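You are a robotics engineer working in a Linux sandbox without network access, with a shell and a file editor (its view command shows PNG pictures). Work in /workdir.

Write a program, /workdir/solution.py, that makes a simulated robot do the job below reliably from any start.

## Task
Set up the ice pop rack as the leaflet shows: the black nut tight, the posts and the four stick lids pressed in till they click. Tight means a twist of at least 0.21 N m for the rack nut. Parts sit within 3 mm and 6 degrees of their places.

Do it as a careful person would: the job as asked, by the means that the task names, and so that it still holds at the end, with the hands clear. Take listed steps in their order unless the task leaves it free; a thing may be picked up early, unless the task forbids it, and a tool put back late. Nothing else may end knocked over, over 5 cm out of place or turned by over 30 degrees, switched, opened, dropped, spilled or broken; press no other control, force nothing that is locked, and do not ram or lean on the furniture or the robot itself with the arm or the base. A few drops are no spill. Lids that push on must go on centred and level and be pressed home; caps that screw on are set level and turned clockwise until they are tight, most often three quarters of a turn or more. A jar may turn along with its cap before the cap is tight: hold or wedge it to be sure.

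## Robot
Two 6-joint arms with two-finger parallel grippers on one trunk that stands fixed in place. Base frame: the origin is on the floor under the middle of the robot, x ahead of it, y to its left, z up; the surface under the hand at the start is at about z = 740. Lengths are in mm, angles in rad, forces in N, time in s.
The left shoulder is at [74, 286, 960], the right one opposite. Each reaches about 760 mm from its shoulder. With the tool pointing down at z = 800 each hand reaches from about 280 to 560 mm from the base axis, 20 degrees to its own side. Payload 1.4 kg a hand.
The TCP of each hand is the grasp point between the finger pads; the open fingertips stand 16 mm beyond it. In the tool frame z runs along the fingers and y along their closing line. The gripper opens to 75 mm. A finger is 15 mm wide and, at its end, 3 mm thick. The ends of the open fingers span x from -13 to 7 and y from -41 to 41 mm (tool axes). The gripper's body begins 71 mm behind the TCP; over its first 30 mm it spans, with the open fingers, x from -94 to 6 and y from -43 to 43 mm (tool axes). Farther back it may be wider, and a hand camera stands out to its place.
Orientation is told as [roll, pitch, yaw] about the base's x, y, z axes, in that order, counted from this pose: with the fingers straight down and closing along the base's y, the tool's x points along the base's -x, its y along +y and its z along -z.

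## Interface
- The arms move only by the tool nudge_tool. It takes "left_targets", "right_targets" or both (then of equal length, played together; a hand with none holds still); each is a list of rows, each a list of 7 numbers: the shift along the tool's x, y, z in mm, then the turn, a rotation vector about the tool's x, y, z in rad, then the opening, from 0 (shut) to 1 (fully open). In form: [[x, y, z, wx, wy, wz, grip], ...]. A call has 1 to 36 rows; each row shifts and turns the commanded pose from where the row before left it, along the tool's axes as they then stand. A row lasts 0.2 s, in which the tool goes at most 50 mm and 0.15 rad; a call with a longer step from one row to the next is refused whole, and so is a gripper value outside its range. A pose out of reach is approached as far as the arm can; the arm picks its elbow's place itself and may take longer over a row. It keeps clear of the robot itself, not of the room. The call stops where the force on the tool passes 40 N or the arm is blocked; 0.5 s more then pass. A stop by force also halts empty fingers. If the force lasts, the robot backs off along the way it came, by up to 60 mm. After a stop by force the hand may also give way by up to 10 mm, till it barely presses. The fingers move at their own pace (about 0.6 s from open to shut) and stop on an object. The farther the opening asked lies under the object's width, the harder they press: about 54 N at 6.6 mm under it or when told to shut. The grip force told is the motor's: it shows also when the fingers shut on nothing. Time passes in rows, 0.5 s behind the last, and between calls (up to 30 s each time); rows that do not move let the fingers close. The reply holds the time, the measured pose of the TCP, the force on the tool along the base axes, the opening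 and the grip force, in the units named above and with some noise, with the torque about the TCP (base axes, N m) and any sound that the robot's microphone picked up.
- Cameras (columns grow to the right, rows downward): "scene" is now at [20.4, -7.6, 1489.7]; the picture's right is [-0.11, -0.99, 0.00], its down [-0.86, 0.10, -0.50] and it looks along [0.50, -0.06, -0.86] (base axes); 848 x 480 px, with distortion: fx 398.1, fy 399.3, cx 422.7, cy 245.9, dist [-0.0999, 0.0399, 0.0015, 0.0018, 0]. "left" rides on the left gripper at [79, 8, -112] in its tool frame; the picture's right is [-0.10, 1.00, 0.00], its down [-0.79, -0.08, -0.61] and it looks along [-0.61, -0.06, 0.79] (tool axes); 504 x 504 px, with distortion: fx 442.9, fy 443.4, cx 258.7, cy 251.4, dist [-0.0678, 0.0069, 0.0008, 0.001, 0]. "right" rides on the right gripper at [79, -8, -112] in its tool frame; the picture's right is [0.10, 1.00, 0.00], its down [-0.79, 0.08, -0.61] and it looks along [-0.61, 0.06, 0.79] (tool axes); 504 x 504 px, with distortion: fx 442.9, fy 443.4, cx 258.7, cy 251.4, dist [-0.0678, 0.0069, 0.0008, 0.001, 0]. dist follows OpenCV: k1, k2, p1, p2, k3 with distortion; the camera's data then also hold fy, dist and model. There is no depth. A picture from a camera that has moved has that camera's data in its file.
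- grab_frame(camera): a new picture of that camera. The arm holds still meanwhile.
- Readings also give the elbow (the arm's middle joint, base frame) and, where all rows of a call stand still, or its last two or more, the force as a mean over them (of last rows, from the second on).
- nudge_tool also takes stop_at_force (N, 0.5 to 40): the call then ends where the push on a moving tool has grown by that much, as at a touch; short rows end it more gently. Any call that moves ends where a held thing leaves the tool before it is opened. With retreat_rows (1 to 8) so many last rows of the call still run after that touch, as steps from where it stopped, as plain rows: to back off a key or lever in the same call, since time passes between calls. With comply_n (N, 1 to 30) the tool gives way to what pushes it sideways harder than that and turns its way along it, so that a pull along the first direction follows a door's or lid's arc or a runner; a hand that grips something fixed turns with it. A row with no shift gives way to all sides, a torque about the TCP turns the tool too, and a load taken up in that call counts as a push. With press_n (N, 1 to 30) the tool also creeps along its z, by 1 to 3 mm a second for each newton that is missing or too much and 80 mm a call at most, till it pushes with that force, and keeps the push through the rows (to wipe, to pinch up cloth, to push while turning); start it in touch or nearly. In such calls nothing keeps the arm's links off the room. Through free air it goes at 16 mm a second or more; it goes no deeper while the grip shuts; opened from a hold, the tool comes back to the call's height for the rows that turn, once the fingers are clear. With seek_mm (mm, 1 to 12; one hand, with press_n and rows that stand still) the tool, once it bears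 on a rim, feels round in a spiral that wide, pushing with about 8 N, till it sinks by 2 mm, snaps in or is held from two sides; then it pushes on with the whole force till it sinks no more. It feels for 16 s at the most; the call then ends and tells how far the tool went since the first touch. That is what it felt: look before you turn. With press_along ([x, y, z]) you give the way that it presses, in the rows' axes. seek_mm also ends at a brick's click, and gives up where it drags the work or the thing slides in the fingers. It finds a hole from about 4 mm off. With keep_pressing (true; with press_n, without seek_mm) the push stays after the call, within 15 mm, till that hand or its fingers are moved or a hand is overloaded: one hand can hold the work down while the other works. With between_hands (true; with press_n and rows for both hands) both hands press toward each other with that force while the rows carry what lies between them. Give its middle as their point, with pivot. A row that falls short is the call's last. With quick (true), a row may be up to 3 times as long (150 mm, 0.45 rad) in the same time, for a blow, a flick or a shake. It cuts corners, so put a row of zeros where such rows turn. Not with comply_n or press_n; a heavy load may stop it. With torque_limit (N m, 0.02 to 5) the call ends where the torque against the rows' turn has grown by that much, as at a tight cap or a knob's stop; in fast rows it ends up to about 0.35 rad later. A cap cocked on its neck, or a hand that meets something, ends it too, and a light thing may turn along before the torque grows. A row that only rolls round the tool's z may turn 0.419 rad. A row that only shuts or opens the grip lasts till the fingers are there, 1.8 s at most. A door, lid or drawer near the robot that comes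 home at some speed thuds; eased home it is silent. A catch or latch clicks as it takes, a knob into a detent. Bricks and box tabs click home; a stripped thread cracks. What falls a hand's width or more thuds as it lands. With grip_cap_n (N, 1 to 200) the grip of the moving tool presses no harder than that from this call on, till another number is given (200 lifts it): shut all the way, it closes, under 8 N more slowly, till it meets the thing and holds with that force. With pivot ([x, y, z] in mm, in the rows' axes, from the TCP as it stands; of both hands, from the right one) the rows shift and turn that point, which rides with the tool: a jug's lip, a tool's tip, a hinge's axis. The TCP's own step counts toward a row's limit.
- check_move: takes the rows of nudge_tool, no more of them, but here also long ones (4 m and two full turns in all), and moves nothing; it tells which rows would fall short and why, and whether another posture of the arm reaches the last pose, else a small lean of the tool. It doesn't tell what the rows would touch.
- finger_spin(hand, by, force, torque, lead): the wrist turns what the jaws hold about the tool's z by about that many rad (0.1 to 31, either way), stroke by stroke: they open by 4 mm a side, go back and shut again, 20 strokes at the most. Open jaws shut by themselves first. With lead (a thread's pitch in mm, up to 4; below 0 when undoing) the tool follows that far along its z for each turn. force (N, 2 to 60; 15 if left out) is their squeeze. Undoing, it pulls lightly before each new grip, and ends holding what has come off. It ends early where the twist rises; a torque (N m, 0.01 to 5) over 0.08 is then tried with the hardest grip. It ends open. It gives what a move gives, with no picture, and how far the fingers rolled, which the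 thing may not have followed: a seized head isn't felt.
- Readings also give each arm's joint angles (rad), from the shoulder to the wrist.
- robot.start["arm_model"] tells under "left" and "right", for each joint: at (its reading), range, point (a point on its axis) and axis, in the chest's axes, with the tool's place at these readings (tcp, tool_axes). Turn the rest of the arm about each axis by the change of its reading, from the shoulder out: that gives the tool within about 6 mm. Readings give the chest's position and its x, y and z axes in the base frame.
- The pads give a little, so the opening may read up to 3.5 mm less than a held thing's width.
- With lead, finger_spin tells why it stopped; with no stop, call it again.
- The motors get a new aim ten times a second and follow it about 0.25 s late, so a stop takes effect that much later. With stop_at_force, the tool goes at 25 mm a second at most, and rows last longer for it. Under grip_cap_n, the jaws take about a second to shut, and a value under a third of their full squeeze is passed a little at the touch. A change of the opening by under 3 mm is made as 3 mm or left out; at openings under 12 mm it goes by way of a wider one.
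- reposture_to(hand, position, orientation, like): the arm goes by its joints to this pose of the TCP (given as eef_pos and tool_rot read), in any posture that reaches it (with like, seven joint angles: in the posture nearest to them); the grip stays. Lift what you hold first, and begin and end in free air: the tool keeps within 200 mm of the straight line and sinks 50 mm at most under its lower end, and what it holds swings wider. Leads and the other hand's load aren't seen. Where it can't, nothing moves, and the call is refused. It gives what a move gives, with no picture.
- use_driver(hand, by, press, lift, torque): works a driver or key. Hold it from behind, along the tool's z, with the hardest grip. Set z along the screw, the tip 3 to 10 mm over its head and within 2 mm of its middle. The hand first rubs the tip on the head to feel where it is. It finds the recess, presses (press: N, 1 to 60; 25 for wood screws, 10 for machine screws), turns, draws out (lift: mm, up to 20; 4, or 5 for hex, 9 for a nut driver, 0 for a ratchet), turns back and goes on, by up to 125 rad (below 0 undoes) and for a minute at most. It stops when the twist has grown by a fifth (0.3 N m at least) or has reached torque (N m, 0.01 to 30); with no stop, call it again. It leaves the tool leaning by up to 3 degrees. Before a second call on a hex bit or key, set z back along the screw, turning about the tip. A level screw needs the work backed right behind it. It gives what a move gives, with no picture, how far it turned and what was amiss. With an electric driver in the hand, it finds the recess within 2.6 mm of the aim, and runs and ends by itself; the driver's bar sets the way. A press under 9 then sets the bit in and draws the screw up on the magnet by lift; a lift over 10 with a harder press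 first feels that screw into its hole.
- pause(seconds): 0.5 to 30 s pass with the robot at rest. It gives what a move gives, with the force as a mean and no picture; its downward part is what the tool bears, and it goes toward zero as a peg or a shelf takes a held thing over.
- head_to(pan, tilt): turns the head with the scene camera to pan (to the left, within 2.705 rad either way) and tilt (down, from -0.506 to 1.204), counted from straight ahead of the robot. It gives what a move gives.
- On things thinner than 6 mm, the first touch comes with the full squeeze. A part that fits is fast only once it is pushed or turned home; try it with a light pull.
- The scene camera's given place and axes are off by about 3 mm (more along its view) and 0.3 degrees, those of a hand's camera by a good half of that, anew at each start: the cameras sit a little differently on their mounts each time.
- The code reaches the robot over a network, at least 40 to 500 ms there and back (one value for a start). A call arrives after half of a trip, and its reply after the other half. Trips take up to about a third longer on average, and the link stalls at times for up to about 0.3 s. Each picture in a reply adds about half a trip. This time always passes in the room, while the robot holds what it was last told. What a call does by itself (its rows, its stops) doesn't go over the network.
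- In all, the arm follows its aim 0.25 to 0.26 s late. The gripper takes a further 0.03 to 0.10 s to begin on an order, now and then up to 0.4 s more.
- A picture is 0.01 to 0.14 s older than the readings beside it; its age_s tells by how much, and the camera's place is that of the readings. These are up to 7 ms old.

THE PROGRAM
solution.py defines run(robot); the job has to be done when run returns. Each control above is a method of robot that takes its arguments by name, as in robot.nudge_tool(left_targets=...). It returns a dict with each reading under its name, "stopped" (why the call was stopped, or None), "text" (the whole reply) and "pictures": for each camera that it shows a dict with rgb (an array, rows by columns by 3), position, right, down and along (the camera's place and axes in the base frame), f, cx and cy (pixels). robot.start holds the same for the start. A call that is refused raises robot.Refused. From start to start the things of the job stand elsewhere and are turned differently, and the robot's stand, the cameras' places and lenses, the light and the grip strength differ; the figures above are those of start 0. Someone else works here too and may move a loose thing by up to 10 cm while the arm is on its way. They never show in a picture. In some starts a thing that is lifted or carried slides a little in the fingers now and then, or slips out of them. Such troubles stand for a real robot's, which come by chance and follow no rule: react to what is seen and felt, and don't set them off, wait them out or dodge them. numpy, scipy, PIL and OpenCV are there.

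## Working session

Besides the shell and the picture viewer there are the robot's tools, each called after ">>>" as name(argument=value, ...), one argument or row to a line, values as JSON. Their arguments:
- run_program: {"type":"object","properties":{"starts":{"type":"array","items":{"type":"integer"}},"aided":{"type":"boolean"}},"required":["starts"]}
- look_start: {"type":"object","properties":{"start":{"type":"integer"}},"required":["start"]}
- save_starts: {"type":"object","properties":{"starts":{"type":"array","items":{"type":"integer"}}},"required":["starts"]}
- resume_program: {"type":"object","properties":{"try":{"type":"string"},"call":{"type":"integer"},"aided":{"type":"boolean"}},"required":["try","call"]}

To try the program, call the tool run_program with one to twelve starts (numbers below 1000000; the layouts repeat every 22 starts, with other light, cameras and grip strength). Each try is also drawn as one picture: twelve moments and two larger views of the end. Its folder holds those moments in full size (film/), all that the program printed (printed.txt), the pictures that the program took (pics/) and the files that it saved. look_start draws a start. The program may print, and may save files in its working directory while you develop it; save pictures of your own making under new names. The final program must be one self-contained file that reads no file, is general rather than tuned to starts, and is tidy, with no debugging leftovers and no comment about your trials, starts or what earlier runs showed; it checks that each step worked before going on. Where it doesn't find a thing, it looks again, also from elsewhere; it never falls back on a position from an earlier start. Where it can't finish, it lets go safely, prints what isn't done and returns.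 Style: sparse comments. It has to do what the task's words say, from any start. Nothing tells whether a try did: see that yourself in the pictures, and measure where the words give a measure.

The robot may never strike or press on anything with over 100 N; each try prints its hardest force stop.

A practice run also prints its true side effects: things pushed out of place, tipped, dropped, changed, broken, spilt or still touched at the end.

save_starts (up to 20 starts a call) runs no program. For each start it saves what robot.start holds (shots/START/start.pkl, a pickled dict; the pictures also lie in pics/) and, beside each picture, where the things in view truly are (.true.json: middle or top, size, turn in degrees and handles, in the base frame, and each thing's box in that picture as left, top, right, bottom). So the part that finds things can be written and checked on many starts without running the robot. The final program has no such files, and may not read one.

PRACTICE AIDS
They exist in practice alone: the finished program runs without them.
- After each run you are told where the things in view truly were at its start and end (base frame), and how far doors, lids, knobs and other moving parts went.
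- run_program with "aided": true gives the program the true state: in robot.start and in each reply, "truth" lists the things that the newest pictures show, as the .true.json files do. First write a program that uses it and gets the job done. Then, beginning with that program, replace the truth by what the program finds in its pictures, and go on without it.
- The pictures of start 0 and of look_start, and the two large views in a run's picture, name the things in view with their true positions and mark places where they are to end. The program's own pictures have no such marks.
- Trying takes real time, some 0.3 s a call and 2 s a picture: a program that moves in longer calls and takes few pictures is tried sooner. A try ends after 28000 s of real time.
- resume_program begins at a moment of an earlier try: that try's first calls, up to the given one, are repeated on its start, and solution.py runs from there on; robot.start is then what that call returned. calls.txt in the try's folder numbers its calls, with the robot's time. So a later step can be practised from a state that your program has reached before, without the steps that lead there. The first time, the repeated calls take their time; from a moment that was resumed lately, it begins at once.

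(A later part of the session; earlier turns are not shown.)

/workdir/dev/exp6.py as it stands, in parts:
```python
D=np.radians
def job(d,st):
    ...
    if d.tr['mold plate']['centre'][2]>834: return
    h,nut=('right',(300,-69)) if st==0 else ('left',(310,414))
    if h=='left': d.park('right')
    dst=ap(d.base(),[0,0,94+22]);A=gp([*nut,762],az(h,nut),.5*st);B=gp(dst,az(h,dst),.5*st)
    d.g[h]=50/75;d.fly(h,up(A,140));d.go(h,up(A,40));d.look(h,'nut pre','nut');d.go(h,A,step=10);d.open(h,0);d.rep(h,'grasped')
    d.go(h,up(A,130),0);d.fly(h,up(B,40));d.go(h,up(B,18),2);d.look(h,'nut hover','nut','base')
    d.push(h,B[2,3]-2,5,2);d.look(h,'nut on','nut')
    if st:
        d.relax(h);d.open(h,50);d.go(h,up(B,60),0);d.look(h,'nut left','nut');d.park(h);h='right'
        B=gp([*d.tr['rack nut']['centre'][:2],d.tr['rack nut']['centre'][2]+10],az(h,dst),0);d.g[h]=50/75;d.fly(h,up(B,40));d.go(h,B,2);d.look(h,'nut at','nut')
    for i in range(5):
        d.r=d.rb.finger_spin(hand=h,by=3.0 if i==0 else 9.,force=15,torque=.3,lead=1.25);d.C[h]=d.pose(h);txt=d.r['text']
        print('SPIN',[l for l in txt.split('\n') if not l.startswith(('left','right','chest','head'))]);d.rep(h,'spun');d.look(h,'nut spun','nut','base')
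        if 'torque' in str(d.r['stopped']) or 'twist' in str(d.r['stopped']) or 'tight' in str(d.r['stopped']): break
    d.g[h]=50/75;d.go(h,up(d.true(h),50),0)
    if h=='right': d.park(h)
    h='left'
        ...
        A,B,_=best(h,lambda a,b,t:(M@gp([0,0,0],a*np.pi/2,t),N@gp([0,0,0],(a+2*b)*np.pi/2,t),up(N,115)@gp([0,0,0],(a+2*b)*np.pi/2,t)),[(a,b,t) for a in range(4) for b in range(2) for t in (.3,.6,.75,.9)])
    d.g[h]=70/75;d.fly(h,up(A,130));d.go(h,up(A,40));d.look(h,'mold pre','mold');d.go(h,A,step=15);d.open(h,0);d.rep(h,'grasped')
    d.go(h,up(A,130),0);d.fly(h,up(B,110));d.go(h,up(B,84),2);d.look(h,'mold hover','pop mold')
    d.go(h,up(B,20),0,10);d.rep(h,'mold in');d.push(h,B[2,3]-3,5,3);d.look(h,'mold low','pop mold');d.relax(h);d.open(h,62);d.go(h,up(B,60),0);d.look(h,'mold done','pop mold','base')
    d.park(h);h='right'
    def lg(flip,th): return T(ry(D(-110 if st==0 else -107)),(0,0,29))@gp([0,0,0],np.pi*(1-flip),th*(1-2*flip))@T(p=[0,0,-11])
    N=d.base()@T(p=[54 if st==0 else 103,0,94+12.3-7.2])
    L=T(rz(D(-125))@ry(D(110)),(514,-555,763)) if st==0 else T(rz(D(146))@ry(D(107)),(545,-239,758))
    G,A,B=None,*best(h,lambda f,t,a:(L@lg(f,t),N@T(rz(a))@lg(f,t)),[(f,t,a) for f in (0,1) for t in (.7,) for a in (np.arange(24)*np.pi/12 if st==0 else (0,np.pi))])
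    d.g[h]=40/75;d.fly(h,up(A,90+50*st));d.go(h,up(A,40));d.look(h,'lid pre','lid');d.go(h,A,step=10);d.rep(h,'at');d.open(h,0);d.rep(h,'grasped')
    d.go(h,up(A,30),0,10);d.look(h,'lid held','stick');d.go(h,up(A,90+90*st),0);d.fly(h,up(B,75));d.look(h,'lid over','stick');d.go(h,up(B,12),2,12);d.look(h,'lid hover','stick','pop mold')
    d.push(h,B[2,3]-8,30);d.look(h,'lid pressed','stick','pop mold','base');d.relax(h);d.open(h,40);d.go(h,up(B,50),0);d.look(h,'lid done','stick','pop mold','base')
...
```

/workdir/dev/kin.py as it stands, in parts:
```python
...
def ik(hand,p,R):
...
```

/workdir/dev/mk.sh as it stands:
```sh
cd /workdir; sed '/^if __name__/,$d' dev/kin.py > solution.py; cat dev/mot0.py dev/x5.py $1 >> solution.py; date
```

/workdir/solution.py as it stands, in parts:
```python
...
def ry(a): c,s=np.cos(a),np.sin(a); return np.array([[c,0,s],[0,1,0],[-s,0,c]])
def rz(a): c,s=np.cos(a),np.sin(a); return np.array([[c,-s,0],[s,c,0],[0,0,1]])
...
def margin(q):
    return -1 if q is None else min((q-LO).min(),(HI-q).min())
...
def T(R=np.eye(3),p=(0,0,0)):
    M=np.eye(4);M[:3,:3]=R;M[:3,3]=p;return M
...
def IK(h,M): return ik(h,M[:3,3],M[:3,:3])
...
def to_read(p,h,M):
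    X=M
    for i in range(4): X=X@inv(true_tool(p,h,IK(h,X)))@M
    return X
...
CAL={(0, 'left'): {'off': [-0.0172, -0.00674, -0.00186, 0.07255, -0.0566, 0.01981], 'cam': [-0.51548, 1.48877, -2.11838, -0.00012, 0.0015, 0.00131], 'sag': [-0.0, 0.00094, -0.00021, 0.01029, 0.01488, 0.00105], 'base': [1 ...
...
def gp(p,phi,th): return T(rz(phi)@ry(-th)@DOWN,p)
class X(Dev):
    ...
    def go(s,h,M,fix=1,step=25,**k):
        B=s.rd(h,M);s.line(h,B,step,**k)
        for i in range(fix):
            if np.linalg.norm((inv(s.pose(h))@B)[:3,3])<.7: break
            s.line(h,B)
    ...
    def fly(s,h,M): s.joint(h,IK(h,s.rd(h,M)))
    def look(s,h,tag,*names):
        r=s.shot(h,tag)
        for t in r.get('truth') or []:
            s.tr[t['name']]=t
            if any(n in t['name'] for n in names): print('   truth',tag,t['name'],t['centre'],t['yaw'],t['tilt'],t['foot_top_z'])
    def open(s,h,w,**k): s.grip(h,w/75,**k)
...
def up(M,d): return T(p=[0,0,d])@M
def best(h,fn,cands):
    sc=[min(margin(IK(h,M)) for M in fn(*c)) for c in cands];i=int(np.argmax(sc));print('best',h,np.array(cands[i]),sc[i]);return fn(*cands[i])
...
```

```bash
cd /workdir; python - <<'EOF'
s=open('dev/exp6.py').read()
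s=s.replace("for t in (.7,) for a in (np.arange(24)*np.pi/12 if st==0 else (0,np.pi))])","for t in (.7 if st else .5,) for a in ((0,np.pi) if st else (1.5*np.pi,1.6*np.pi))])")
s=s.replace("d.fly(h,up(A,90+50*st));d.go(h,up(A,40))","V=up(A,140) if st else T(p=[-75,0,130])@A;d.fly(h,V);d.go(h,up(A,25))").replace("d.go(h,up(A,30),0,10);d.look(h,'lid held','stick');d.go(h,up(A,90+90*st),0)","d.go(h,up(A,25),0,10);d.look(h,'lid held','stick');d.go(h,up(V,40*st),0)")
open('dev/exp6.py','w').write(s)
EOF
sh dev/mk.sh dev/exp6.py; python - <<'EOF'
from solution import *
h='right'
def mg(M):
    try: return round(margin(IK(h,to_read(CAL[st,h],h,M))),2)
    except Exception: return -1
for st in (0,1):
    base=T(rz(D(-90)),(420,-100+50*st,740))
    def lg(flip,th): return T(ry(D(-110 if st==0 else -107)),(0,0,29))@gp([0,0,0],np.pi*(1-flip),th*(1-2*flip))@T(p=[0,0,-11])
    N=base@T(p=[54 if st==0 else 103,0,94+12.3-7.2])
    L=T(rz(D(-125))@ry(D(110)),(514,-555,763)) if st==0 else T(rz(D(146))@ry(D(107)),(545,-239,758))
    A,B=best(h,lambda f,t,a:(L@lg(f,t),N@T(rz(a))@lg(f,t)),[(f,t,a) for f in (0,1) for t in (.7 if st else .5,) for a in ((0,np.pi) if st else np.arange(0,2,.1)*np.pi)])
    V=up(A,180) if st else T(p=[-75,0,130])@A
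    print([float(mg(M)) for M in (V,up(A,25),A,B,up(B,75))]);print(B)
    if st==0:
      for a in np.arange(0,2,.1): B=N@T(rz(a*np.pi))@lg(0,.5);print(round(a,1),B[:3,2],mg(B),mg(up(B,75)))
EOF
```

```text
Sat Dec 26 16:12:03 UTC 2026
best right [1.   0.5  1.26] 0.16546639956629572
[0.02, -1.0, -1.0, 0.42, 0.49]
[[  -0.14    0.31    0.94  409.66]
 [   0.05    0.95   -0.31 -150.64]
 [  -0.99    0.     -0.15  869.75]
 [   0.      0.      0.      1.  ]]
0.0 [ 0.   -0.99 -0.15] -1 -1
0.1 [ 0.31 -0.94 -0.15] -0.7 -0.79
0.2 [ 0.58 -0.8  -0.15] -0.04 -0.19
0.3 [ 0.8  -0.58 -0.15] 0.0 -0.01
0.4 [ 0.94 -0.31 -0.15] -0.7 -0.71
0.5 [ 0.99  0.   -0.15] -0.89 -0.89
0.6 [ 0.94  0.31 -0.15] -0.99 -0.99
0.7 [ 0.8   0.58 -0.15] -1.08 -1.08
0.8 [ 0.58  0.8  -0.15] -0.94 -0.94
0.9 [ 0.31  0.94 -0.15] -0.55 -0.55
1.0 [ 0.    0.99 -0.15] 0.15 0.15
1.1 [-0.31  0.94 -0.15] -0.51 -0.62
1.2 [-0.58  0.8  -0.15] -1 -1
1.3 [-0.8   0.58 -0.15] -1 -1
1.4 [-0.94  0.31 -0.15] -1 -1
1.5 [-0.99  0.   -0.15] -1 -1
1.6 [-0.94 -0.31 -0.15] -1 -1
1.7 [-0.8  -0.58 -0.15] -1 -1
1.8 [-0.58 -0.8  -0.15] -1 -1
1.9 [-0.31 -0.94 -0.15] -1 -1
best right [0.   0.7  3.14] 0.37816849155941534
[0.81, 1.02, 1.02, 0.37, 0.37]
[[   0.      1.     -0.    420.  ]
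 [   0.39   -0.      0.92 -163.12]
 [   0.92   -0.     -0.39  872.42]
 [   0.      0.      0.      1.  ]]
```

```bash
cd /workdir; sed -i "s/^    d.park(h);h='right'$/    d.park(h);h='right'\n    if st==0: return/" dev/exp6.py; sh dev/mk.sh dev/exp6.py; grep -n "st==0: return" solution.py
```

```text
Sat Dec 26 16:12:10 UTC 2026
208:    if st==0: return
```

>>> run_program(
  starts=[0,1],
  aided=true,
)

```text
start 0: the program ran to its end; ended at 387 s after 160 calls; force stops 1, the hardest at 48 N; side effects: none; picture: runs/009_start0/film.png
truly, at the start (base frame, mm): mold plate middle [564.0, -135.0, 756.0], turned -105.0 degrees; round pop mold middle [316.0, 114.0, 784.0], turned -27.0 degrees; round pop mold middle [506.0, 364.0, 784.0], turned -160.0 degrees; flat pop mold middle [623.0, 93.0, 784.0], turned -115.0 degrees; rack post middle [345.0, 265.0, 793.0], turned -90.0 degrees; rack post middle [345.0, 215.0, 793.0], turned -90.0 degrees; rack nut middle [300.0, -69.0, 751.0], turned -73.0 degrees; round stick lid middle [514.0, -555.0, 763.0], turned -112.0 degrees; flat stick lid middle [403.0, -340.0, 766.0], turned 90.0 degrees; flat stick lid middle [268.0, -371.0, 758.0], turned 10.0 degrees; rack base middle [420.0, -100.0, 793.0], turned -90.0 degrees; mold board middle [425.0, 215.0, 755.0], turned -90.0 degrees; plate rest middle [564.0, -135.0, 747.0], turned -105.0 degrees; lid board middle [425.0, -415.0, 773.0], turned -90.0 degrees
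truly, at the end (base frame, mm): mold plate middle [419.0, -100.0, 831.0], turned -90.0 degrees; round pop mold middle [420.0, -154.0, 801.0], turned -42.0 degrees; round pop mold middle [506.0, 364.0, 784.0], turned -160.0 degrees; flat pop mold middle [623.0, 93.0, 784.0], turned -115.0 degrees; flat pop mold middle [673.0, 179.0, 784.0], turned -74.0 degrees; rack post middle [420.0, 42.0, 794.0], turned -119.0 degrees; rack post middle [420.0, -242.0, 794.0], turned -141.0 degrees; rack nut middle [420.0, -100.0, 844.0], turned -118.0 degrees; round stick lid middle [596.0, -332.0, 763.0], turned 20.0 degrees; round stick lid middle [514.0, -555.0, 763.0], turned -112.0 degrees; flat stick lid middle [403.0, -340.0, 766.0], turned 90.0 degrees; flat stick lid middle [268.0, -371.0, 758.0], turned 10.0 degrees; lid board middle [425.0, -415.0, 773.0], turned -90.0 degrees; mold board middle [425.0, 215.0, 755.0], turned -90.0 degrees
ed for']
spun t 343.5 p [ 422.15 -100.7   849.8 ] cmd-meas [0. 0. 0.] F [-0.6, -1.2, 0.6] Tq [-0.04, -0.01, -0.01] w 74.5 0.0
   truth nut spun rack nut [420.0, -100.0, 844.0] -118.0 0 [833.0, 855.0]
   truth nut spun rack base [420.0, -100.0, 793.0] -90.0 0 [740.0, 846.0]
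   truth mold pre mold plate [419.0, -100.0, 831.0] -90.0 0 [828.0, 833.0]
   truth mold pre round pop mold [316.0, 114.0, 784.0] -27.0 0 [740.0, 828.0]
   truth mold pre round pop mold [506.0, 364.0, 784.0] -160.0 0 [740.0, 828.0]
   truth mold pre flat pop mold [623.0, 93.0, 784.0] -115.0 0 [740.0, 828.0]
   truth mold pre mold board [425.0, 215.0, 755.0] -90.0 0 [740.0, 770.0]
grasped t 360.2 p [315.25 114.32 819.93] cmd-meas [1.89 1.41 0.82] F [0.0, 0.1, 0.4] Tq [0.01, 0.02, -0.01] w 38.3 54.4
   truth mold hover round pop mold [421.0, -156.0, 884.0] -42.0 0 [840.0, 928.0]
   truth mold hover round pop mold [506.0, 364.0, 784.0] -160.0 0 [740.0, 828.0]
mold in t 370.3 p [ 419.75 -153.01  862.22] cmd-meas [ 2.53 -0.94  0.47] F [-1.7, 2.8, -0.5] Tq [-0.01, 0.03, 0.04] w 38.3 54.2
  push t 371.1 p [ 419.61 -152.78  859.17] cmd-meas [ 3.3  -1.18  0.79] F [-0.3, -0.2, 0.6] Tq [0.02, 0.02, -0.02] w 38.3 54.1
  push t 372.0 p [ 419.75 -153.07  856.11] cmd-meas [ 3.37 -1.02  0.9 ] F [0.3, -0.9, 0.4] Tq [0.01, 0.01, 0.01] w 38.3 53.9
  push t 372.8 p [ 420.71 -152.27  853.41] cmd-meas [ 3.25 -1.76  0.92] F [-1.1, 0.5, 0.7] Tq [0.01, 0.0, 0.03] w 38.3 54.0
  push t 373.6 p [ 419.69 -152.9   849.34] cmd-meas [ 4.12 -1.5   1.54] F [-0.3, 0.3, 0.3] Tq [0.03, 0.04, 0.01] w 38.3 53.7
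  push t 374.4 p [ 420.37 -152.29  847.84] cmd-meas [ 3.6  -1.85  0.15] F [-4.0, 4.4, 3.9] Tq [-0.01, 0.14, -0.04] w 38.3 53.7
  push t 375.2 p [ 420.48 -152.43  847.69] cmd-meas [ 3.89 -2.1  -2.33] F [-3.2, 4.0, 9.0] Tq [-0.01, 0.14, -0.01] w 38.3 53.6
   truth mold low round pop mold [420.0, -154.0, 812.0] -42.0 0 [768.0, 856.0]
   truth mold low round pop mold [506.0, 364.0, 784.0] -160.0 0 [740.0, 828.0]
  relax t 376.2 p [ 420.47 -152.41  847.61] cmd-meas [ 3.88 -1.99 -0.49] F [-2.6, 3.1, 5.0] Tq [0.02, 0.09, 0.02] w 38.3 53.7
  relax t 377.1 p [ 420.36 -152.27  847.76] cmd-meas [ 3.54 -2.22  0.5 ] F [-2.3, 2.3, 0.7] Tq [0.0, 0.04, -0.01] w 38.3 53.9
   truth mold done round pop mold [420.0, -154.0, 801.0] -42.0 0 [757.0, 845.0]
   truth mold done round pop mold [506.0, 364.0, 784.0] -160.0 0 [740.0, 828.0]
   truth mold done rack base [420.0, -100.0, 793.0] -90.0 0 [740.0, 846.0]
wall 917.1912941932678 sim 386.8

start 1: the program ran to its end; ended at 132 s after 110 calls; force stops 0; side effects: none; picture: runs/009_start1/film.png
truly, at the start (base frame, mm): mold plate middle [555.0, -50.0, 756.0], turned -90.0 degrees; round pop mold middle [292.0, 161.0, 784.0], turned -115.0 degrees; round pop mold middle [441.0, 392.0, 784.0], turned 92.0 degrees; flat pop mold middle [623.0, 214.0, 784.0], turned -77.0 degrees; flat pop mold middle [381.0, 386.0, 784.0], turned 171.0 degrees; rack post middle [345.0, 315.0, 793.0], turned -90.0 degrees; rack post middle [345.0, 265.0, 793.0], turned -90.0 degrees; rack nut middle [310.0, 414.0, 751.0], turned 39.0 degrees; round stick lid middle [260.0, -248.0, 763.0], turned -77.0 degrees; flat stick lid middle [545.0, -239.0, 758.0], turned 146.0 degrees; flat stick lid middle [336.0, -265.0, 758.0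], turned 61.0 degrees; rack base middle [420.0, -50.0, 793.0], turned -90.0 degrees; mold board middle [425.0, 265.0, 755.0], turned -90.0 degrees; plate rest middle [555.0, -50.0, 747.0], turned -90.0 degrees; lid board middle [425.0, -365.0, 773.0], turned -90.0 degrees
truly, at the end (base frame, mm): mold plate middle [421.0, -50.0, 836.0], turned -89.0 degrees; round pop mold middle [292.0, 161.0, 784.0], turned -115.0 degrees; round pop mold middle [441.0, 392.0, 784.0], turned 92.0 degrees; flat pop mold middle [623.0, 214.0, 784.0], turned -77.0 degrees; flat pop mold middle [381.0, 386.0, 784.0], turned 171.0 degrees; rack post middle [420.0, 92.0, 794.0], turned -123.0 degrees; rack post middle [421.0, -192.0, 795.0], turned -150.0 degrees; rack nut middle [310.0, 414.0, 751.0], turned 39.0 degrees; round stick lid middle [432.0, -484.0, 763.0], turned -157.0 degrees; round stick lid middle [260.0, -248.0, 763.0], turned -77.0 degrees; flat stick lid middle [545.0, -239.0, 758.0], turned 146.0 degrees; flat stick lid middle [336.0, -265.0, 758.0], turned 61.0 degrees; rack base middle [421.0, -50.0, 793.0], turned -90.0 degrees; plate rest middle [556.0, -50.0, 747.0], turned -90.0 degrees; lid board middle [425.0, -365.0, 773.0], turned -90.0 degrees; mold board middle [425.0, 265.0, 755.0], turned -90.0 degrees
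 9.4] Tq [0.13, -0.26, -0.09] w 16.3 51.7
  relax t 99.8 p [ 432.69 -187.37  812.86] cmd-meas [-12.67  -4.4  -12.23] F [-5.1, -0.9, 6.2] Tq [0.1, -0.23, -0.07] w 16.3 50.4
  relax t 100.8 p [ 432.06 -188.37  812.76] cmd-meas [-11.72  -3.76 -10.88] F [-2.7, -0.4, 4.5] Tq [0.11, -0.26, -0.09] w 16.3 51.4
  relax t 101.8 p [ 431.25 -189.07  812.93] cmd-meas [-11.08  -3.21  -9.69] F [-0.7, 0.6, 3.1] Tq [0.12, -0.29, -0.05] w 16.3 51.3
opened t 102.9 p [ 423.03 -191.38  805.11] cmd-meas [-2.28 -0.21 -1.89] F [-0.2, -1.4, 0.2] Tq [0.0, -0.05, -0.03] w 40.4 0.1
   truth post done rack post [420.0, 92.0, 794.0] -123.0 0 [750.0, 838.0]
   truth post done rack post [421.0, -192.0, 795.0] -150.0 0 [751.0, 839.0]
   truth post done rack base [420.0, -50.0, 793.0] -90.0 0 [740.0, 846.0]
hover t 122.6 p [ 414.86 -130.    862.81] cmd-meas [5.28 1.38 1.38] F [0.6, 0.7, -1.3] Tq [-0.11, -0.02, -0.01] w 21.1 51.7
   truth plate hover mold plate [421.0, -49.0, 851.0] -90.0 1 [846.0, 856.0]
   truth plate hover rack base [420.0, -50.0, 793.0] -90.0 0 [740.0, 846.0]
   truth plate hover plate rest [556.0, -50.0, 747.0] -90.0 0 [740.0, 754.0]
  push t 123.9 p [ 416.37 -130.28  860.77] cmd-meas [3.93 2.31 0.98] F [-1.6, -0.6, 1.6] Tq [0.12, 0.01, 0.15] w 21.1 50.7
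  push t 124.8 p [ 415.93 -129.98  858.51] cmd-meas [ 4.16  1.83 -0.22] F [-2.4, -2.5, 3.3] Tq [0.28, 0.04, 0.2] w 21.1 51.7
  push t 125.7 p [ 416.46 -130.72  856.42] cmd-meas [ 4.19  1.94 -1.32] F [-3.5, -1.5, 4.7] Tq [0.33, 0.0, 0.23] w 21.1 50.7
  push t 126.7 p [ 416.11 -129.82  854.87] cmd-meas [ 4.13  1.64 -2.42] F [-5.0, -2.5, 9.7] Tq [0.27, 0.06, 0.25] w 21.1 50.9
   truth plate mid mold plate [422.0, -50.0, 848.0] -89.0 3 [838.0, 858.0]
   truth plate mid rack base [421.0, -50.0, 793.0] -90.0 0 [740.0, 846.0]
  push t 127.9 p [ 417.28 -130.77  854.36] cmd-meas [ 2.65  2.04 -4.51] F [-6.2, -3.1, 15.5] Tq [0.38, 0.07, 0.45] w 21.1 51.4
   truth plate low mold plate [421.0, -50.0, 841.0] -89.0 4 [835.0, 847.0]
   truth plate low rack base [421.0, -50.0, 793.0] -90.0 0 [740.0, 846.0]
  relax t 129.2 p [ 416.33 -131.7   853.08] cmd-meas [3.87 2.82 0.26] F [-0.6, 0.3, -0.2] Tq [-0.15, -0.02, 0.12] w 20.8 51.0
opened t 130.3 p [ 419.76 -129.02  854.12] cmd-meas [ 0.17  0.42 -0.74] F [-0.1, 0.1, -0.2] Tq [-0.01, 0.01, 0.01] w 43.9 0.1
   truth plate done mold plate [421.0, -50.0, 836.0] -89.0 3 [827.0, 845.0]
   truth plate done rack base [421.0, -50.0, 793.0] -90.0 0 [740.0, 846.0]
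wall 263.08422660827637 sim 131.4
```

```bash
cd /workdir; cut -c1-330 runs/009_start0/printed.txt | head -84 | sed 's/cmd-meas/cm/; s/  */ /g'; echo ======; head -42 runs/009_start1/printed.txt | sed 's/cmd-meas/cm/; s/  */ /g' | cut -c1-170
```

```text
wall 1798301594.6901226
hover t 33.6 p [418.52 42.65 831.55] cm [ 3.12 -1.86 1.2 ] F [1.2, -0.6, -0.1] Tq [0.02, 0.02, -0.02] w 16.6 54.5
 truth post hover rack base [420.0, -100.0, 793.0] -90.0 0 [740.0, 846.0]
 push t 35.7 p [421.12 42.49 823.66] cm [ 1.19 -1.63 -1.05] F [0.3, 0.2, 0.4] Tq [0.0, 0.03, 0.0] w 16.6 54.5
 push t 36.7 p [421.64 42.1 822.52] cm [ 1.37 -1.45 -1.24] F [-0.1, -0.2, -0.1] Tq [0.0, -0.01, -0.04] w 16.6 54.2
 push t 37.5 p [422.03 41.84 819.64] cm [ 1.26 -0.96 -0.73] F [-0.3, -0.6, -0.8] Tq [-0.05, 0.0, 0.03] w 16.6 54.8
 push t 38.3 p [421.22 42.11 817.19] cm [ 1.45 -1.47 -0.32] F [-0.2, 0.4, 1.6] Tq [0.01, -0.05, 0.01] w 16.6 54.0
 push t 39.1 p [421.73 41.74 816.05] cm [ 1.44 -1.38 -1.22] F [-0.7, 0.8, 5.0] Tq [0.06, 0.08, -0.02] w 16.6 54.0
 push t 40.0 p [421.92 41.6 816.11] cm [ 1.73 -1.29 -2.81] F [-2.1, 0.0, 6.0] Tq [0.09, 0.14, 0.0] w 16.6 53.5
 push t 40.8 p [422.23 42.45 815.29] cm [ 1.91 -1.6 -4. ] F [-4.3, 2.8, 11.8] Tq [0.12, 0.22, 0.01] w 16.6 54.5
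 push t 41.6 p [421.31 41.34 814.55] cm [ 2.6 -0.91 -5.49] F [-3.0, 1.8, 16.8] Tq [0.17, 0.29, -0.04] w 16.6 54.2
 ['heard: snap']
 push t 42.4 p [421.1 41.57 813.36] cm [ 2.99 -1.22 -5.98] F [-6.1, 2.7, 18.4] Tq [0.2, 0.26, -0.06] w 16.6 54.1
 relax t 43.2 p [420.5 41.48 813.99] cm [ 2.86 -0.39 -3.1 ] F [-2.7, 1.3, 9.8] Tq [0.04, 0.0, -0.06] w 16.6 53.7
 relax t 44.0 p [420.97 41.66 814.42] cm [ 2.13 -0.67 -0.96] F [-4.2, 2.8, 4.4] Tq [-0.06, -0.17, -0.03] w 16.6 53.8
 relax t 44.9 p [421.76 41.05 815.8 ] cm [ 2.09 -0.46 0.03] F [-1.5, 1.1, 1.0] Tq [-0.03, -0.15, -0.06] w 16.6 53.9
opened t 45.9 p [421.76 40.63 816.23] cm [ 1.19 -0.56 -0.57] F [-1.3, 0.8, -0.2] Tq [0.04, 0.02, -0.02] w 39.6 0.1
 truth post done rack post [420.0, 42.0, 794.0] -119.0 0 [750.0, 838.0]
 truth post done rack post [345.0, 215.0, 793.0] -90.0 0 [749.0, 837.0]
 truth post done rack base [420.0, -100.0, 793.0] -90.0 0 [740.0, 846.0]
hover t 73.3 p [ 421.07 -242.28 832.99] cm [ 1.79 0.41 -0.08] F [-0.2, 0.3, 0.0] Tq [0.03, 0.01, -0.02] w 16.8 54.3
 truth post hover rack base [420.0, -100.0, 793.0] -90.0 0 [740.0, 846.0]
 push t 75.3 p [ 421.63 -240.1 822.63] cm [ 0.6 -0.65 0.74] F [0.2, -1.2, 0.3] Tq [-0.02, -0.04, 0.03] w 16.8 54.3
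 push t 76.2 p [ 421.72 -240.84 820.61] cm [0.4 0.32 0.74] F [0.1, -0.4, 0.1] Tq [0.02, 0.03, 0.02] w 16.8 53.9
 push t 77.0 p [ 421.93 -240.81 819.17] cm [ 0.39 0.49 -0.05] F [1.3, -0.6, -0.6] Tq [-0.03, -0.02, -0.03] w 16.8 54.4
 push t 77.8 p [ 423.05 -240.65 817.17] cm [-0.51 0.36 0.85] F [-0.1, -0.2, 1.6] Tq [0.02, 0.06, 0.0] w 16.8 54.4
 push t 78.6 p [ 422.11 -240.79 816.44] cm [-0.43 0.22 -0.85] F [-1.6, -0.7, 4.8] Tq [-0.02, 0.15, 0.01] w 16.8 54.2
 push t 79.4 p [ 422.72 -241.55 815.66] cm [-1.14 1.09 -2.14] F [-4.0, -1.5, 10.7] Tq [-0.03, 0.25, 0.01] w 16.8 53.7
 push t 80.2 p [ 423.74 -241.4 815.45] cm [-2.56 0.86 -3.74] F [-5.4, -1.2, 12.2] Tq [-0.02, 0.27, 0.01] w 16.8 54.0
 push t 81.1 p [ 425.6 -239.92 814.95] cm [-4.6 -0.17 -5.13] F [-5.1, -0.8, 12.5] Tq [-0.02, 0.32, 0.04] w 16.7 54.2
 ['heard: snap']
 push t 81.9 p [ 426.74 -240.09 814.41] cm [-5.26 -0.3 -6.22] F [-13.7, -2.7, 22.4] Tq [0.1, 0.2, 0.07] w 16.7 54.2
 relax t 82.7 p [ 426.78 -241.28 815.67] cm [-5.28 0.3 -2.35] F [0.2, -0.6, -2.0] Tq [0.04, -0.2, -0.01] w 16.7 53.9
opened t 83.7 p [ 422.58 -241.48 812.9 ] cm [-0.28 0.9 0.65] F [0.0, -0.6, -0.7] Tq [0.01, -0.05, -0.01] w 39.7 0.1
 truth post done rack post [420.0, 42.0, 794.0] -119.0 0 [750.0, 838.0]
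 truth post done rack post [420.0, -242.0, 794.0] -141.0 0 [750.0, 838.0]
 truth post done rack base [420.0, -100.0, 793.0] -90.0 0 [740.0, 846.0]
hover t 102.2 p [ 415.08 -179.37 863.25] cm [3.76 3.66 1.91] F [1.8, 0.4, -2.2] Tq [-0.16, -0.05, -0.05] w 21.9 53.7
 truth plate hover mold plate [419.0, -99.0, 854.0] -90.0 0 [851.0, 857.0]
 truth plate hover rack base [420.0, -100.0, 793.0] -90.0 0 [740.0, 846.0]
 truth plate hover plate rest [564.0, -135.0, 747.0] -105.0 0 [740.0, 754.0]
 push t 103.2 p [ 414.73 -180.33 860.56] cm [3.77 4.55 1.71] F [-1.8, 0.4, -1.7] Tq [-0.14, 0.03, 0.0] w 21.9 54.4
 push t 104.0 p [ 415.02 -179.59 856.85] cm [3.59 3.95 2.01] F [-1.7, -0.3, -2.3] Tq [-0.11, 0.02, 0.02] w 21.9 54.7
 push t 104.8 p [ 414.97 -179.62 854.7 ] cm [3.82 3.55 1.61] F [0.2, -0.6, -1.4] Tq [-0.16, 0.04, 0.01] w 21.9 54.7
 push t 105.6 p [ 414.82 -179.28 851.3 ] cm [3.94 3.05 2.02] F [-0.2, -0.6, -1.5] Tq [-0.17, 0.02, 0.0] w 21.9 54.1
 truth plate mid mold plate [419.0, -100.0, 842.0] -90.0 0 [838.0, 846.0]
 truth plate mid rack base [420.0, -100.0, 793.0] -90.0 0 [740.0, 846.0]
 push t 106.6 p [ 414.83 -177.52 848.75] cm [3.86 2.25 1.52] F [-0.1, -0.7, -1.7] Tq [-0.08, 0.03, -0.03] w 21.9 54.0
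 push t 107.5 p [ 415.26 -178. 847.88] cm [ 3.37 2.35 -0.38] F [-0.8, -3.0, 1.1] Tq [0.35, 0.03, 0.09] w 21.9 53.7
 push t 108.3 p [ 415.02 -178.92 843.41] cm [3.68 3.04 0.93] F [0.8, -0.7, -1.7] Tq [-0.12, 0.02, 0.01] w 21.9 53.3
 push t 109.1 p [ 414.89 -178.43 840.14] cm [3.5 3.33 1.13] F [1.1, -1.2, -0.9] Tq [-0.11, 0.03, 0.03] w 21.9 54.1
 push t 109.9 p [ 415.56 -177.27 839.42] cm [ 3.32 2.73 -0.07] F [-1.0, -2.7, 5.3] Tq [0.36, 0.09, 0.2] w 21.8 54.3
 push t 110.7 p [ 415.54 -178.11 838.39] cm [ 3.21 2.92 -2.57] F [-5.3, -2.9, 13.4] Tq [0.27, 0.08, 0.17] w 21.8 54.5
 truth plate low mold plate [420.0, -99.0, 831.0] -90.0 0 [828.0, 833.0]
 truth plate low rack base [420.0, -100.0, 793.0] -90.0 0 [740.0, 846.0]
 relax t 111.9 p [ 415.78 -178.75 838.7 ] cm [2.83 3.32 0.28] F [-4.8, -2.4, 6.4] Tq [0.2, 0.06, 0.1] w 21.8 54.2
 relax t 112.8 p [ 415.6 -178.99 839.7 ] cm [2.98 3.27 0.88] F [-1.3, -0.7, -1.7] Tq [-0.1, 0.02, -0.01] w 21.8 53.5
opened t 113.8 p [ 417.04 -177.63 840.25] cm [1.18 2.17 0.58] F [-0.5, 0.7, 0.3] Tq [0.01, 0.01, 0.01] w 43.8 0.0
 truth plate done mold plate [420.0, -99.0, 831.0] -90.0 0 [828.0, 833.0]
 truth plate done rack base [420.0, -100.0, 793.0] -90.0 0 [740.0, 846.0]
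 truth nut pre rack nut [300.0, -69.0, 751.0] -73.0 0 [740.0, 762.0]
STOP stopped in row 1 (right hand): the force on the tool passed its limit at 48 N (the readings are from after the stop); the commanded pose is now the measured one
grasped t 123.2 p [307.56 -74.66 774.34] cm [-3.7 3.8 0.6] F [1.1, 0.6, 13.3] Tq [0.1, -0.23, -0.02] w 28.7 53.9
 truth nut hover rack nut [420.0, -98.0, 857.0] -86.0 4 [845.0, 869.0]
 truth nut hover rack base [420.0, -100.0, 793.0] -90.0 0 [740.0, 846.0]
 push t 129.9 p [ 420.56 -101.93 871.04] cm [-1.43 1.51 -1.69] F [0.2, 0.9, 13.5] Tq [-0.05, -0.22, 0.0] w 28.6 54.2
 truth nut on rack nut [420.0, -100.0, 852.0] -85.0 0 [840.0, 863.0]
SPIN ['time: 147.3', 'stops so far: 1, the hardest at 48 N', 'fingers rolled: 3.002', 'strokes: 3']
spun t 147.3 p [ 419.69 -101.18 865.04] cm [0. 0. 0.] F [0.8, 1.1, -0.7] Tq [0.0, -0.01, 0.0] w 44.5 0.1
 truth nut spun rack nut [420.0, -100.0, 851.0] 112.0 0 [840.0, 862.0]
 truth nut spun rack base [420.0, -100.0, 793.0] -90.0 0 [740.0, 846.0]
SPIN ['time: 188.7', 'stops so far: 1, the hardest at 48 N', 'fingers rolled: 9.006', 'strokes: 4']
spun t 188.7 p [ 422.89 -104.69 861.03] cm [0. 0. 0.] F [-0.6, -0.5, 0.2] Tq [0.02, -0.04, 0.02] w 44.6 0.0
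 truth nut spun rack nut [420.0, -100.0, 849.0] -42.0 0 [838.0, 860.0]
 truth nut spun rack base [420.0, -100.0, 793.0] -90.0 0 [740.0, 846.0]
SPIN ['time: 231.9', 'stops so far: 1, the hardest at 48 N', 'fingers rolled: 9.006', 'strokes: 4']
spun t 231.9 p [ 424.94 -101.81 858.47] cm [0. 0. 0.] F [-0.1, -0.1, -0.2] Tq [0.02, -0.02, -0.02] w 44.6 0.1
 truth nut spun rack nut [420.0, -100.0, 847.0] 162.0 0 [836.0, 858.0]
 truth nut spun rack base [420.0, -100.0, 793.0] -90.0 0 [740.0, 846.0]
SPIN ['time: 273.9', 'stops so far: 1, the hardest at 48 N', 'fingers rolled: 9.006', 'strokes: 5']
spun t 273.9 p [ 424.13 -100.96 854.48] cm [0. 0. 0.] F [0.5, 0.2, -0.2] Tq [-0.02, 0.01, 0.0] w 44.7 0.1
 truth nut spun rack nut [420.0, -100.0, 846.0] 7.0 0 [835.0, 857.0]
 truth nut spun rack base [420.0, -100.0, 793.0] -90.0 0 [740.0, 846.0]
SPIN ['time: 343.5', 'stops so far: 1, the hardest at 48 N', 'fingers rolled: 8.465', 'strokes: 6', 'stopped: the twist at the wrist rose to the torque asked for']
======
wall 1798301594.4904494
hover t 24.7 p [419.97 92.17 832.21] cm [1.92 1.25 2.39] F [-0.3, 0.1, -0.7] Tq [-0.01, -0.02, 0.03] w 16.8 51.1
 truth post hover rack base [420.0, -50.0, 793.0] -90.0 0 [740.0, 846.0]
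 push t 27.1 p [420.17 93.67 825.24] cm [ 0.86 -0.39 -0.51] F [0.6, -0.4, 2.6] Tq [0.03, 0.07, 0.02] w 16.8 50.8
 push t 28.0 p [420.04 93.57 824.15] cm [ 1.33 -0.06 -1.81] F [-1.5, 0.4, 4.6] Tq [0.06, 0.1, 0.02] w 16.8 50.8
 push t 28.9 p [420.25 93.09 821.4 ] cm [ 1.5 -0.03 -0. ] F [-0.5, -0.4, -1.1] Tq [-0.01, 0.02, -0.01] w 16.8 51.6
 push t 29.9 p [419.84 93.34 817.9 ] cm [ 1.27 -0.2 1. ] F [-1.3, -0.2, 0.2] Tq [0.0, 0.01, -0.01] w 16.8 51.0
 push t 30.8 p [420.25 93.12 816.24] cm [1.24 0.04 0.7 ] F [-0.6, 0.7, 1.8] Tq [0.03, 0.04, 0.0] w 16.8 51.3
 push t 31.7 p [420.61 92.91 816.2 ] cm [ 1.32 -0.13 -0.8 ] F [-0.5, -0.3, 7.3] Tq [0.04, 0.11, 0.01] w 16.8 51.6
 push t 32.6 p [420.17 93.17 815.72] cm [ 1.58 -0.39 -2.5 ] F [-1.3, -0.3, 10.2] Tq [0.12, 0.15, -0.01] w 16.8 51.3
 push t 33.6 p [419.8 93.38 814.91] cm [ 1.65 -0.46 -4.2 ] F [-2.1, 0.1, 13.2] Tq [0.12, 0.17, -0.01] w 16.8 50.8
 push t 34.5 p [419.96 93.29 814.63] cm [ 1.52 -0.63 -5.8 ] F [-2.9, 1.9, 14.7] Tq [0.16, 0.2, 0.0] w 16.8 51.1
 ['heard: snap']
 push t 35.4 p [419.59 93.13 812.97] cm [ 1.89 -0.59 -6.4 ] F [-6.5, 3.2, 19.9] Tq [0.18, 0.18, 0.06] w 16.8 50.5
 relax t 36.4 p [419.67 93.07 814.42] cm [ 1.36 -0.73 -2.32] F [-4.1, 0.4, 9.2] Tq [0.08, -0.26, 0.08] w 16.8 50.9
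 relax t 37.4 p [420.04 92.86 815.04] cm [ 1.59 -0.36 -0.82] F [-2.4, 1.6, 1.1] Tq [0.0, -0.21, 0.09] w 16.8 51.0
opened t 39.3 p [420.28 93. 815.44] cm [ 1.69 -0.06 -1.22] F [1.3, -0.2, 0.3] Tq [-0.03, 0.01, 0.02] w 39.8 0.2
 truth post done rack post [420.0, 92.0, 794.0] -123.0 0 [750.0, 838.0]
 truth post done rack post [345.0, 265.0, 793.0] -90.0 0 [749.0, 837.0]
 truth post done rack base [420.0, -50.0, 793.0] -90.0 0 [740.0, 846.0]
hover t 79.8 p [ 420.55 -192.29 833.41] cm [1.2 0.96 2.01] F [-0.3, 0.3, -2.4] Tq [0.01, -0.01, -0.04] w 16.6 50.8
 truth post hover rack base [420.0, -50.0, 793.0] -90.0 0 [740.0, 846.0]
 push t 82.2 p [ 419. -190.89 824.59] cm [ 2.54 -0.32 1.21] F [-0.4, 0.1, -0.2] Tq [-0.01, 0.04, -0.01] w 16.6 51.4
 push t 83.0 p [ 419.28 -190.73 823.15] cm [ 2.2 -0.43 0.21] F [-2.8, 0.1, 3.0] Tq [-0.03, 0.1, -0.04] w 16.6 51.3
 push t 84.0 p [ 421.05 -191.01 823.45] cm [ 0.65 -0.64 -1.19] F [-5.1, -0.9, 8.1] Tq [-0.1, 0.29, -0.02] w 16.6 50.5
 push t 84.9 p [ 419.74 -190.43 820.67] cm [ 1.39 -0.66 -0.78] F [0.2, -0.9, 0.6] Tq [0.0, -0.01, -0.01] w 16.6 51.2
 push t 85.9 p [ 419.27 -190.35 818.26] cm [ 1.52 -1.18 -1.08] F [1.5, -0.4, 0.1] Tq [-0.01, -0.02, 0.01] w 16.6 51.2
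 push t 86.8 p [ 419.3 -190.74 817.18] cm [ 1.66 -0.8 -1.38] F [0.7, -0.1, 0.0] Tq [-0.02, -0.01, 0.0] w 16.6 51.0
 push t 87.7 p [ 419.58 -190.66 815.21] cm [ 1.4 -0.82 -1.48] F [0.5, -1.4, 0.2] Tq [0.0, -0.04, -0.02] w 16.6 50.6
 push t 88.6 p [ 420.62 -191.16 813.87] cm [ 0.03 -0.64 -2.18] F [-6.3, -1.2, 9.1] Tq [-0.07, 0.22, 0.02] w 16.6 50.9
 push t 89.5 p [ 421.39 -190.94 813.58] cm [-0.94 -0.97 -4.48] F [-5.1, -1.2, 9.1] Tq [-0.1, 0.26, -0.01] w 16.6 50.6
 push t 90.5 p [ 422.6 -190.6 813.17] cm [-2.12 -1.39 -5.58] F [-6.3, -1.9, 10.3] Tq [-0.11, 0.27, -0.02] w 16.6 51.1
 push t 91.4 p [ 425.31 -190.26 812.82] cm [-5.02 -1.52 -6.97] F [-6.3, -1.4, 11.8] Tq [-0.07, 0.14, 0.02] w 16.6 50.8
 push t 92.3 p [ 427.14 -189.75 813.11] cm [-6.64 -2.26 -8.67] F [-8.4, -1.4, 12.8] Tq [-0.03, 0.16, 0.01] w 16.6 51.0
 push t 93.3 p [ 427.85 -189.55 812.16] cm [ -7.58 -2.5 -10.26] F [-10.3, -2.7, 17.8] Tq [-0.12, 0.23, 0.09] w 16.6 51.2
 push t 94.2 p [ 428.89 -187.64 811.4 ] cm [ -9.34 -4.35 -11.76] F [-11.0, -3.2, 16.8] Tq [-0.08, 0.17, 0.0] w 16.5 51.3
 push t 95.2 p [ 431.1 -187.57 811.74] cm [-11.22 -4.2 -13.55] F [-13.6, -4.3, 20.1] Tq [-0.08, 0.19, -0.03] w 16.5 50.8
 push t 96.1 p [ 431.51 -188.28 810.62] cm [-12.61 -4.15 -15.14] F [-13.4, -4.1, 19.0] Tq [-0.06, 0.2, -0.06] w 16.5 51.2
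 push t 97.0 p [ 433.58 -187.22 811.31] cm [-13.71 -4.81 -16.33] F [-15.9, -4.5, 22.0] Tq [0.0, 0.19, -0.09] w 16.3 51.2
 push t 98.0 p [ 434.79 -187.7 810.68] cm [-15.53 -4.87 -18.02] F [-16.6, -4.3, 23.6] Tq [-0.03, 0.19, -0.05] w 16.3 51.0
 relax t 98.9 p [ 433.81 -187.88 811.82] cm [-14.32 -4.77 -13.76] F [-7.3, -1.1, 9.4] Tq [0.13, -0.26, -0.09] w 16.3 51.7
 relax t 99.8 p [ 432.69 -187.37 812.86] cm [-12.67 -4.4 -12.23] F [-5.1, -0.9, 6.2] Tq [0.1, -0.23, -0.07] w 16.3 50.4
```

```bash
cd /workdir
cd dev; python - <<'EOF'
import pickle,numpy as np
from kin import *
np.set_printoptions(precision=2,suppress=True,linewidth=170)
for st in (0,1):
    mv=pickle.load(open(f'../runs/009_start{st}/mv.pkl','rb'));prev={}
    n=0
    for m in mv:
        h=m['h'];qc=ik(h,m['C'][:3,3],m['C'][:3,:3]);qm=ik(h,m['M'][:3,3],m['M'][:3,:3])
        if qc is None: continue
        if h in prev and (n<24 if st==0 else 24<n<52): print(st,h[0],len(m['rows']),'dc',np.degrees(qc-prev[h][0]),'e',np.degrees(qc-qm),'F',m['r'][h+'_ft_force'])
        prev[h]=qc,qm;n+=1
EOF
```

```text
0 l 3 dc [  0.58   5.11  11.75 -16.99   0.37   0.27] e [ 0.29 -0.28  0.24  0.08  0.36  0.09] F [1.1, -0.2, 0.8]
0 l 1 dc [ 0.03  0.08  0.23 -0.46 -0.01 -0.09] e [-0.19 -0.4   0.37 -0.26 -0.17 -0.1 ] F [0.3, 0.7, 0.0]
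0 l 1 dc [-0.07 -0.66  0.63 -0.15  0.33 -0.08] e [-0.03 -0.12 -0.08  0.02  0.16 -0.07] F [0.7, 0.0, -0.4]
0 l 1 dc [ 0.24 -0.04 -0.76  0.67  0.33  0.29] e [ 0.28 -0.15 -0.27  0.28  0.55  0.32] F [0.8, 0.6, -1.3]
0 l 1 dc [-0.62 -0.33  0.34 -0.24 -0.7  -0.65] e [-0.16 -0.21  0.08 -0.12 -0.18 -0.18] F [0.0, -0.1, -0.2]
0 l 1 dc [ 0.18 -0.54  0.43 -0.01  0.35  0.08] e [ 0.04  0.03 -0.17  0.18  0.25 -0.08] F [0.2, 0.1, -0.4]
0 l 1 dc [-0.01  0.21 -0.44  0.3  -0.16 -0.1 ] e [-0.03  0.18 -0.32  0.46 -0.03 -0.28] F [-1.1, -0.2, -0.1]
0 l 1 dc [-0.19  0.12  0.16 -0.65 -0.53 -0.62] e [-0.07  0.12 -0.   -0.24 -0.22 -0.33] F [-0.8, 0.5, -0.2]
0 l 1 dc [-0.13  0.12  0.09  0.2   0.04 -0.65] e [ 0.09  0.21  0.06 -0.32 -0.07 -0.18] F [0.6, -0.6, 0.3]
0 l 1 dc [-0.23 -0.27  0.68 -0.44  0.23 -0.38] e [ 0.19 -0.11  0.38 -0.44  0.24 -0.23] F [-0.2, 0.4, 0.4]
0 l 1 dc [-0.31  0.15 -0.13 -0.37 -0.37 -0.1 ] e [-0.02  0.07 -0.01 -0.15 -0.01  0.05] F [-1.0, -0.4, 0.6]
0 l 1 dc [ 0.47  0.8  -0.17 -0.52  0.39  0.49] e [ 0.2   0.28 -0.21 -0.06  0.28  0.37] F [0.3, -0.5, 0.6]
0 l 1 dc [-0.03 -0.09  0.6  -0.52  0.62 -0.22] e [ 0.25  0.2  -0.04 -0.31  0.5   0.17] F [1.2, -0.6, -0.1]
0 l 2 dc [  0.5    8.18   3.8  -11.07  -0.31   2.04] e [ 0.14  0.47 -0.55  0.33 -0.02  0.3 ] F [1.4, -0.2, 0.5]
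0 l 1 dc [-0.04  0.23 -0.45  0.62 -0.49  0.18] e [ 0.07  0.1  -0.56  0.77 -0.17  0.36] F [-0.3, 0.7, -0.1]
0 l 1 dc [0. 0. 0. 0. 0. 0.] e [ 0.23 -0.13 -0.04  0.14  0.25  0.39] F [-0.2, -0.1, 0.8]
0 l 3 dc [ 0.07 -5.67 -3.3   8.7   0.26  0.08] e [ 0.44  0.41 -0.51  0.04  0.55  0.54] F [-0.4, 0.2, -0.8]
0 l 4 dc [  0.2   -7.38 -15.97  23.35   0.3    0.14] e [-0.63  0.19 -0.41 -0.04 -0.4  -0.43] F [-0.6, 0.1, -0.5]
0 l 8 dc [ 28.21  34.05 -37.26   2.55  -0.75  -0.35] e [-0.04  0.18 -0.36 -0.05 -0.27 -0.13] F [-2.2, 1.4, -0.9]
0 l 5 dc [  0.56   6.86  14.67 -21.5    0.01   0.33] e [-0.09  0.8  -0.67 -0.07 -0.37 -0.18] F [0.6, -1.0, 0.6]
0 l 1 dc [-0.09  0.61 -0.26 -0.06 -0.12 -0.08] e [-0.06  0.18 -0.12 -0.39 -0.28 -0.21] F [-1.3, 0.6, 0.5]
0 l 1 dc [ 0.02 -0.62  0.57 -0.34  0.08 -0.04] e [-0.04  0.24 -0.48 -0.29  0.06 -0.  ] F [1.2, -0.6, -0.1]
0 l 2 dc [-0.06  0.96  0.55 -1.52 -0.03 -0.05] e [ 0.07  0.27 -0.17 -0.41  0.05 -0.  ] F [-0.5, 0.0, -0.3]
1 l 2 dc [ 0.2  -4.74 -4.55  9.37  0.33  0.08] e [-0.07 -0.19  0.28 -0.23 -0.03 -0.05] F [-0.1, 0.0, -0.6]
1 l 3 dc [-0.12 -4.66 -9.5  14.46 -0.21  0.05] e [ 0.03  0.13 -0.49  0.51 -0.05  0.14] F [-1.6, 0.8, -0.4]
1 l 6 dc [  0.06 -29.96  17.79  35.53   2.05  -0.28] e [-1.02  0.25 -0.7   0.8   0.1  -0.82] F [1.7, -0.9, 0.5]
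1 l 14 dc [-80.69   0.47  -0.85   0.16   0.46  -0.14] e [-0.08  0.46 -0.29  0.18  0.01 -0.35] F [0.2, 0.0, 0.0]
1 r 3 dc [ -0.1    4.21   8.39 -12.83   0.02  -0.29] e [-0.01  0.29  0.03 -0.51 -0.11 -0.17] F [0.7, 0.3, 0.5]
1 r 1 dc [-0.02  0.13  0.04 -0.32  0.02  0.1 ] e [-0.08  0.22 -0.31  0.03 -0.23 -0.17] F [-1.5, -2.6, -0.4]
1 r 1 dc [ 0.03 -0.58  1.41 -1.01 -0.34  0.04] e [-0.03 -0.04 -0.24  0.22 -0.24 -0.01] F [0.7, 1.4, -1.0]
1 r 1 dc [-0.1  -0.2  -0.43  0.49 -0.29 -0.15] e [-0.04  0.09 -0.42  0.4  -0.25 -0.08] F [0.9, 1.4, 0.3]
1 r 1 dc [ 0.28 -0.26  0.69 -0.63  0.61  0.28] e [ 0.1  -0.15  0.13 -0.12  0.19  0.16] F [0.3, 0.8, 0.1]
1 r 1 dc [-0.08 -0.48  1.08 -0.73 -0.33  0.02] e [-0.03 -0.04 -0.3   0.25 -0.13  0.14] F [1.6, 1.5, 0.0]
1 r 1 dc [ 0.01  0.12 -0.58  0.53  0.16  0.1 ] e [-0.01  0.32 -1.15  0.86  0.2   0.33] F [-0.2, -1.5, -0.4]
1 r 1 dc [ 0.08  0.17 -0.09 -0.44  0.49  0.5 ] e [-0.01  0.29 -0.14 -0.18  0.25  0.02] F [-0.9, -0.4, -0.1]
1 r 1 dc [ 0.05  0.15 -0.13  0.39 -0.05  0.58] e [-0.03  0.08  0.04 -0.22  0.01  0.13] F [-1.0, -1.8, -0.3]
1 r 1 dc [ 0.1  -0.13  0.82 -0.7  -0.27  0.25] e [-0.07  0.01  0.35 -0.57 -0.12  0.08] F [0.2, -1.3, 0.8]
1 r 1 dc [ 0.14  0.14 -0.31 -0.17  0.32 -0.09] e [ 0.06  0.1   0.04 -0.28  0.22  0.02] F [-0.3, -0.5, 1.0]
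1 r 1 dc [-0.22  0.79 -1.27  0.58 -0.32 -0.21] e [-0.01  0.32 -0.29  0.16 -0.1  -0.23] F [-0.9, -0.9, -0.2]
1 r 1 dc [ 0.01  0.02  0.53 -0.55 -0.63  0.2 ] e [-0.08  0.29 -0.05 -0.16 -0.18 -0.01] F [0.3, -0.2, 0.2]
1 r 2 dc [-0.15  3.82  1.66 -4.15  0.55 -1.32] e [-0.01  0.12  0.33 -0.51  0.25 -0.02] F [0.1, 0.1, 1.1]
1 r 1 dc [ 0.06 -0.19  0.44 -0.38  0.43 -0.  ] e [-0.08 -0.22  0.74 -0.69  0.04 -0.03] F [-0.8, 0.5, 0.3]
1 r 1 dc [0. 0. 0. 0. 0. 0.] e [-0.03 -0.26  0.86 -0.78  0.07 -0.  ] F [-1.0, -1.9, 1.0]
1 r 3 dc [-0.07 -3.39 -1.    4.27 -0.22 -0.02] e [-0.03 -0.29 -0.16  0.09  0.02  0.02] F [-0.1, 0.1, -1.5]
1 r 4 dc [ -0.18  -5.01 -12.69  17.53  -0.19  -0.08] e [-0.05 -0.11  0.13 -0.5   0.04  0.12] F [0.5, -0.4, -1.4]
1 r 13 dc [-46.36 -54.31  78.23 -22.91   0.5   -0.21] e [ 0.1  -0.24 -0.27 -0.16 -0.    0.25] F [1.7, 0.4, -0.7]
1 r 4 dc [  0.21  17.1   10.6  -28.11   0.22  -0.08] e [-0.06 -0.22  0.17 -0.34  0.06 -0.13] F [0.1, 0.0, 0.2]
1 r 1 dc [-0.23  0.06  0.53 -0.31  0.01 -0.41] e [ 0.07 -0.29 -0.28  0.29  0.16 -0.08] F [-0.2, -0.1, -0.3]
1 r 1 dc [ 0.13 -0.07 -0.45  0.63  0.09  0.05] e [ 0.27 -0.21 -0.17  0.08  0.41  0.01] F [-0.3, 0.3, -2.4]
```

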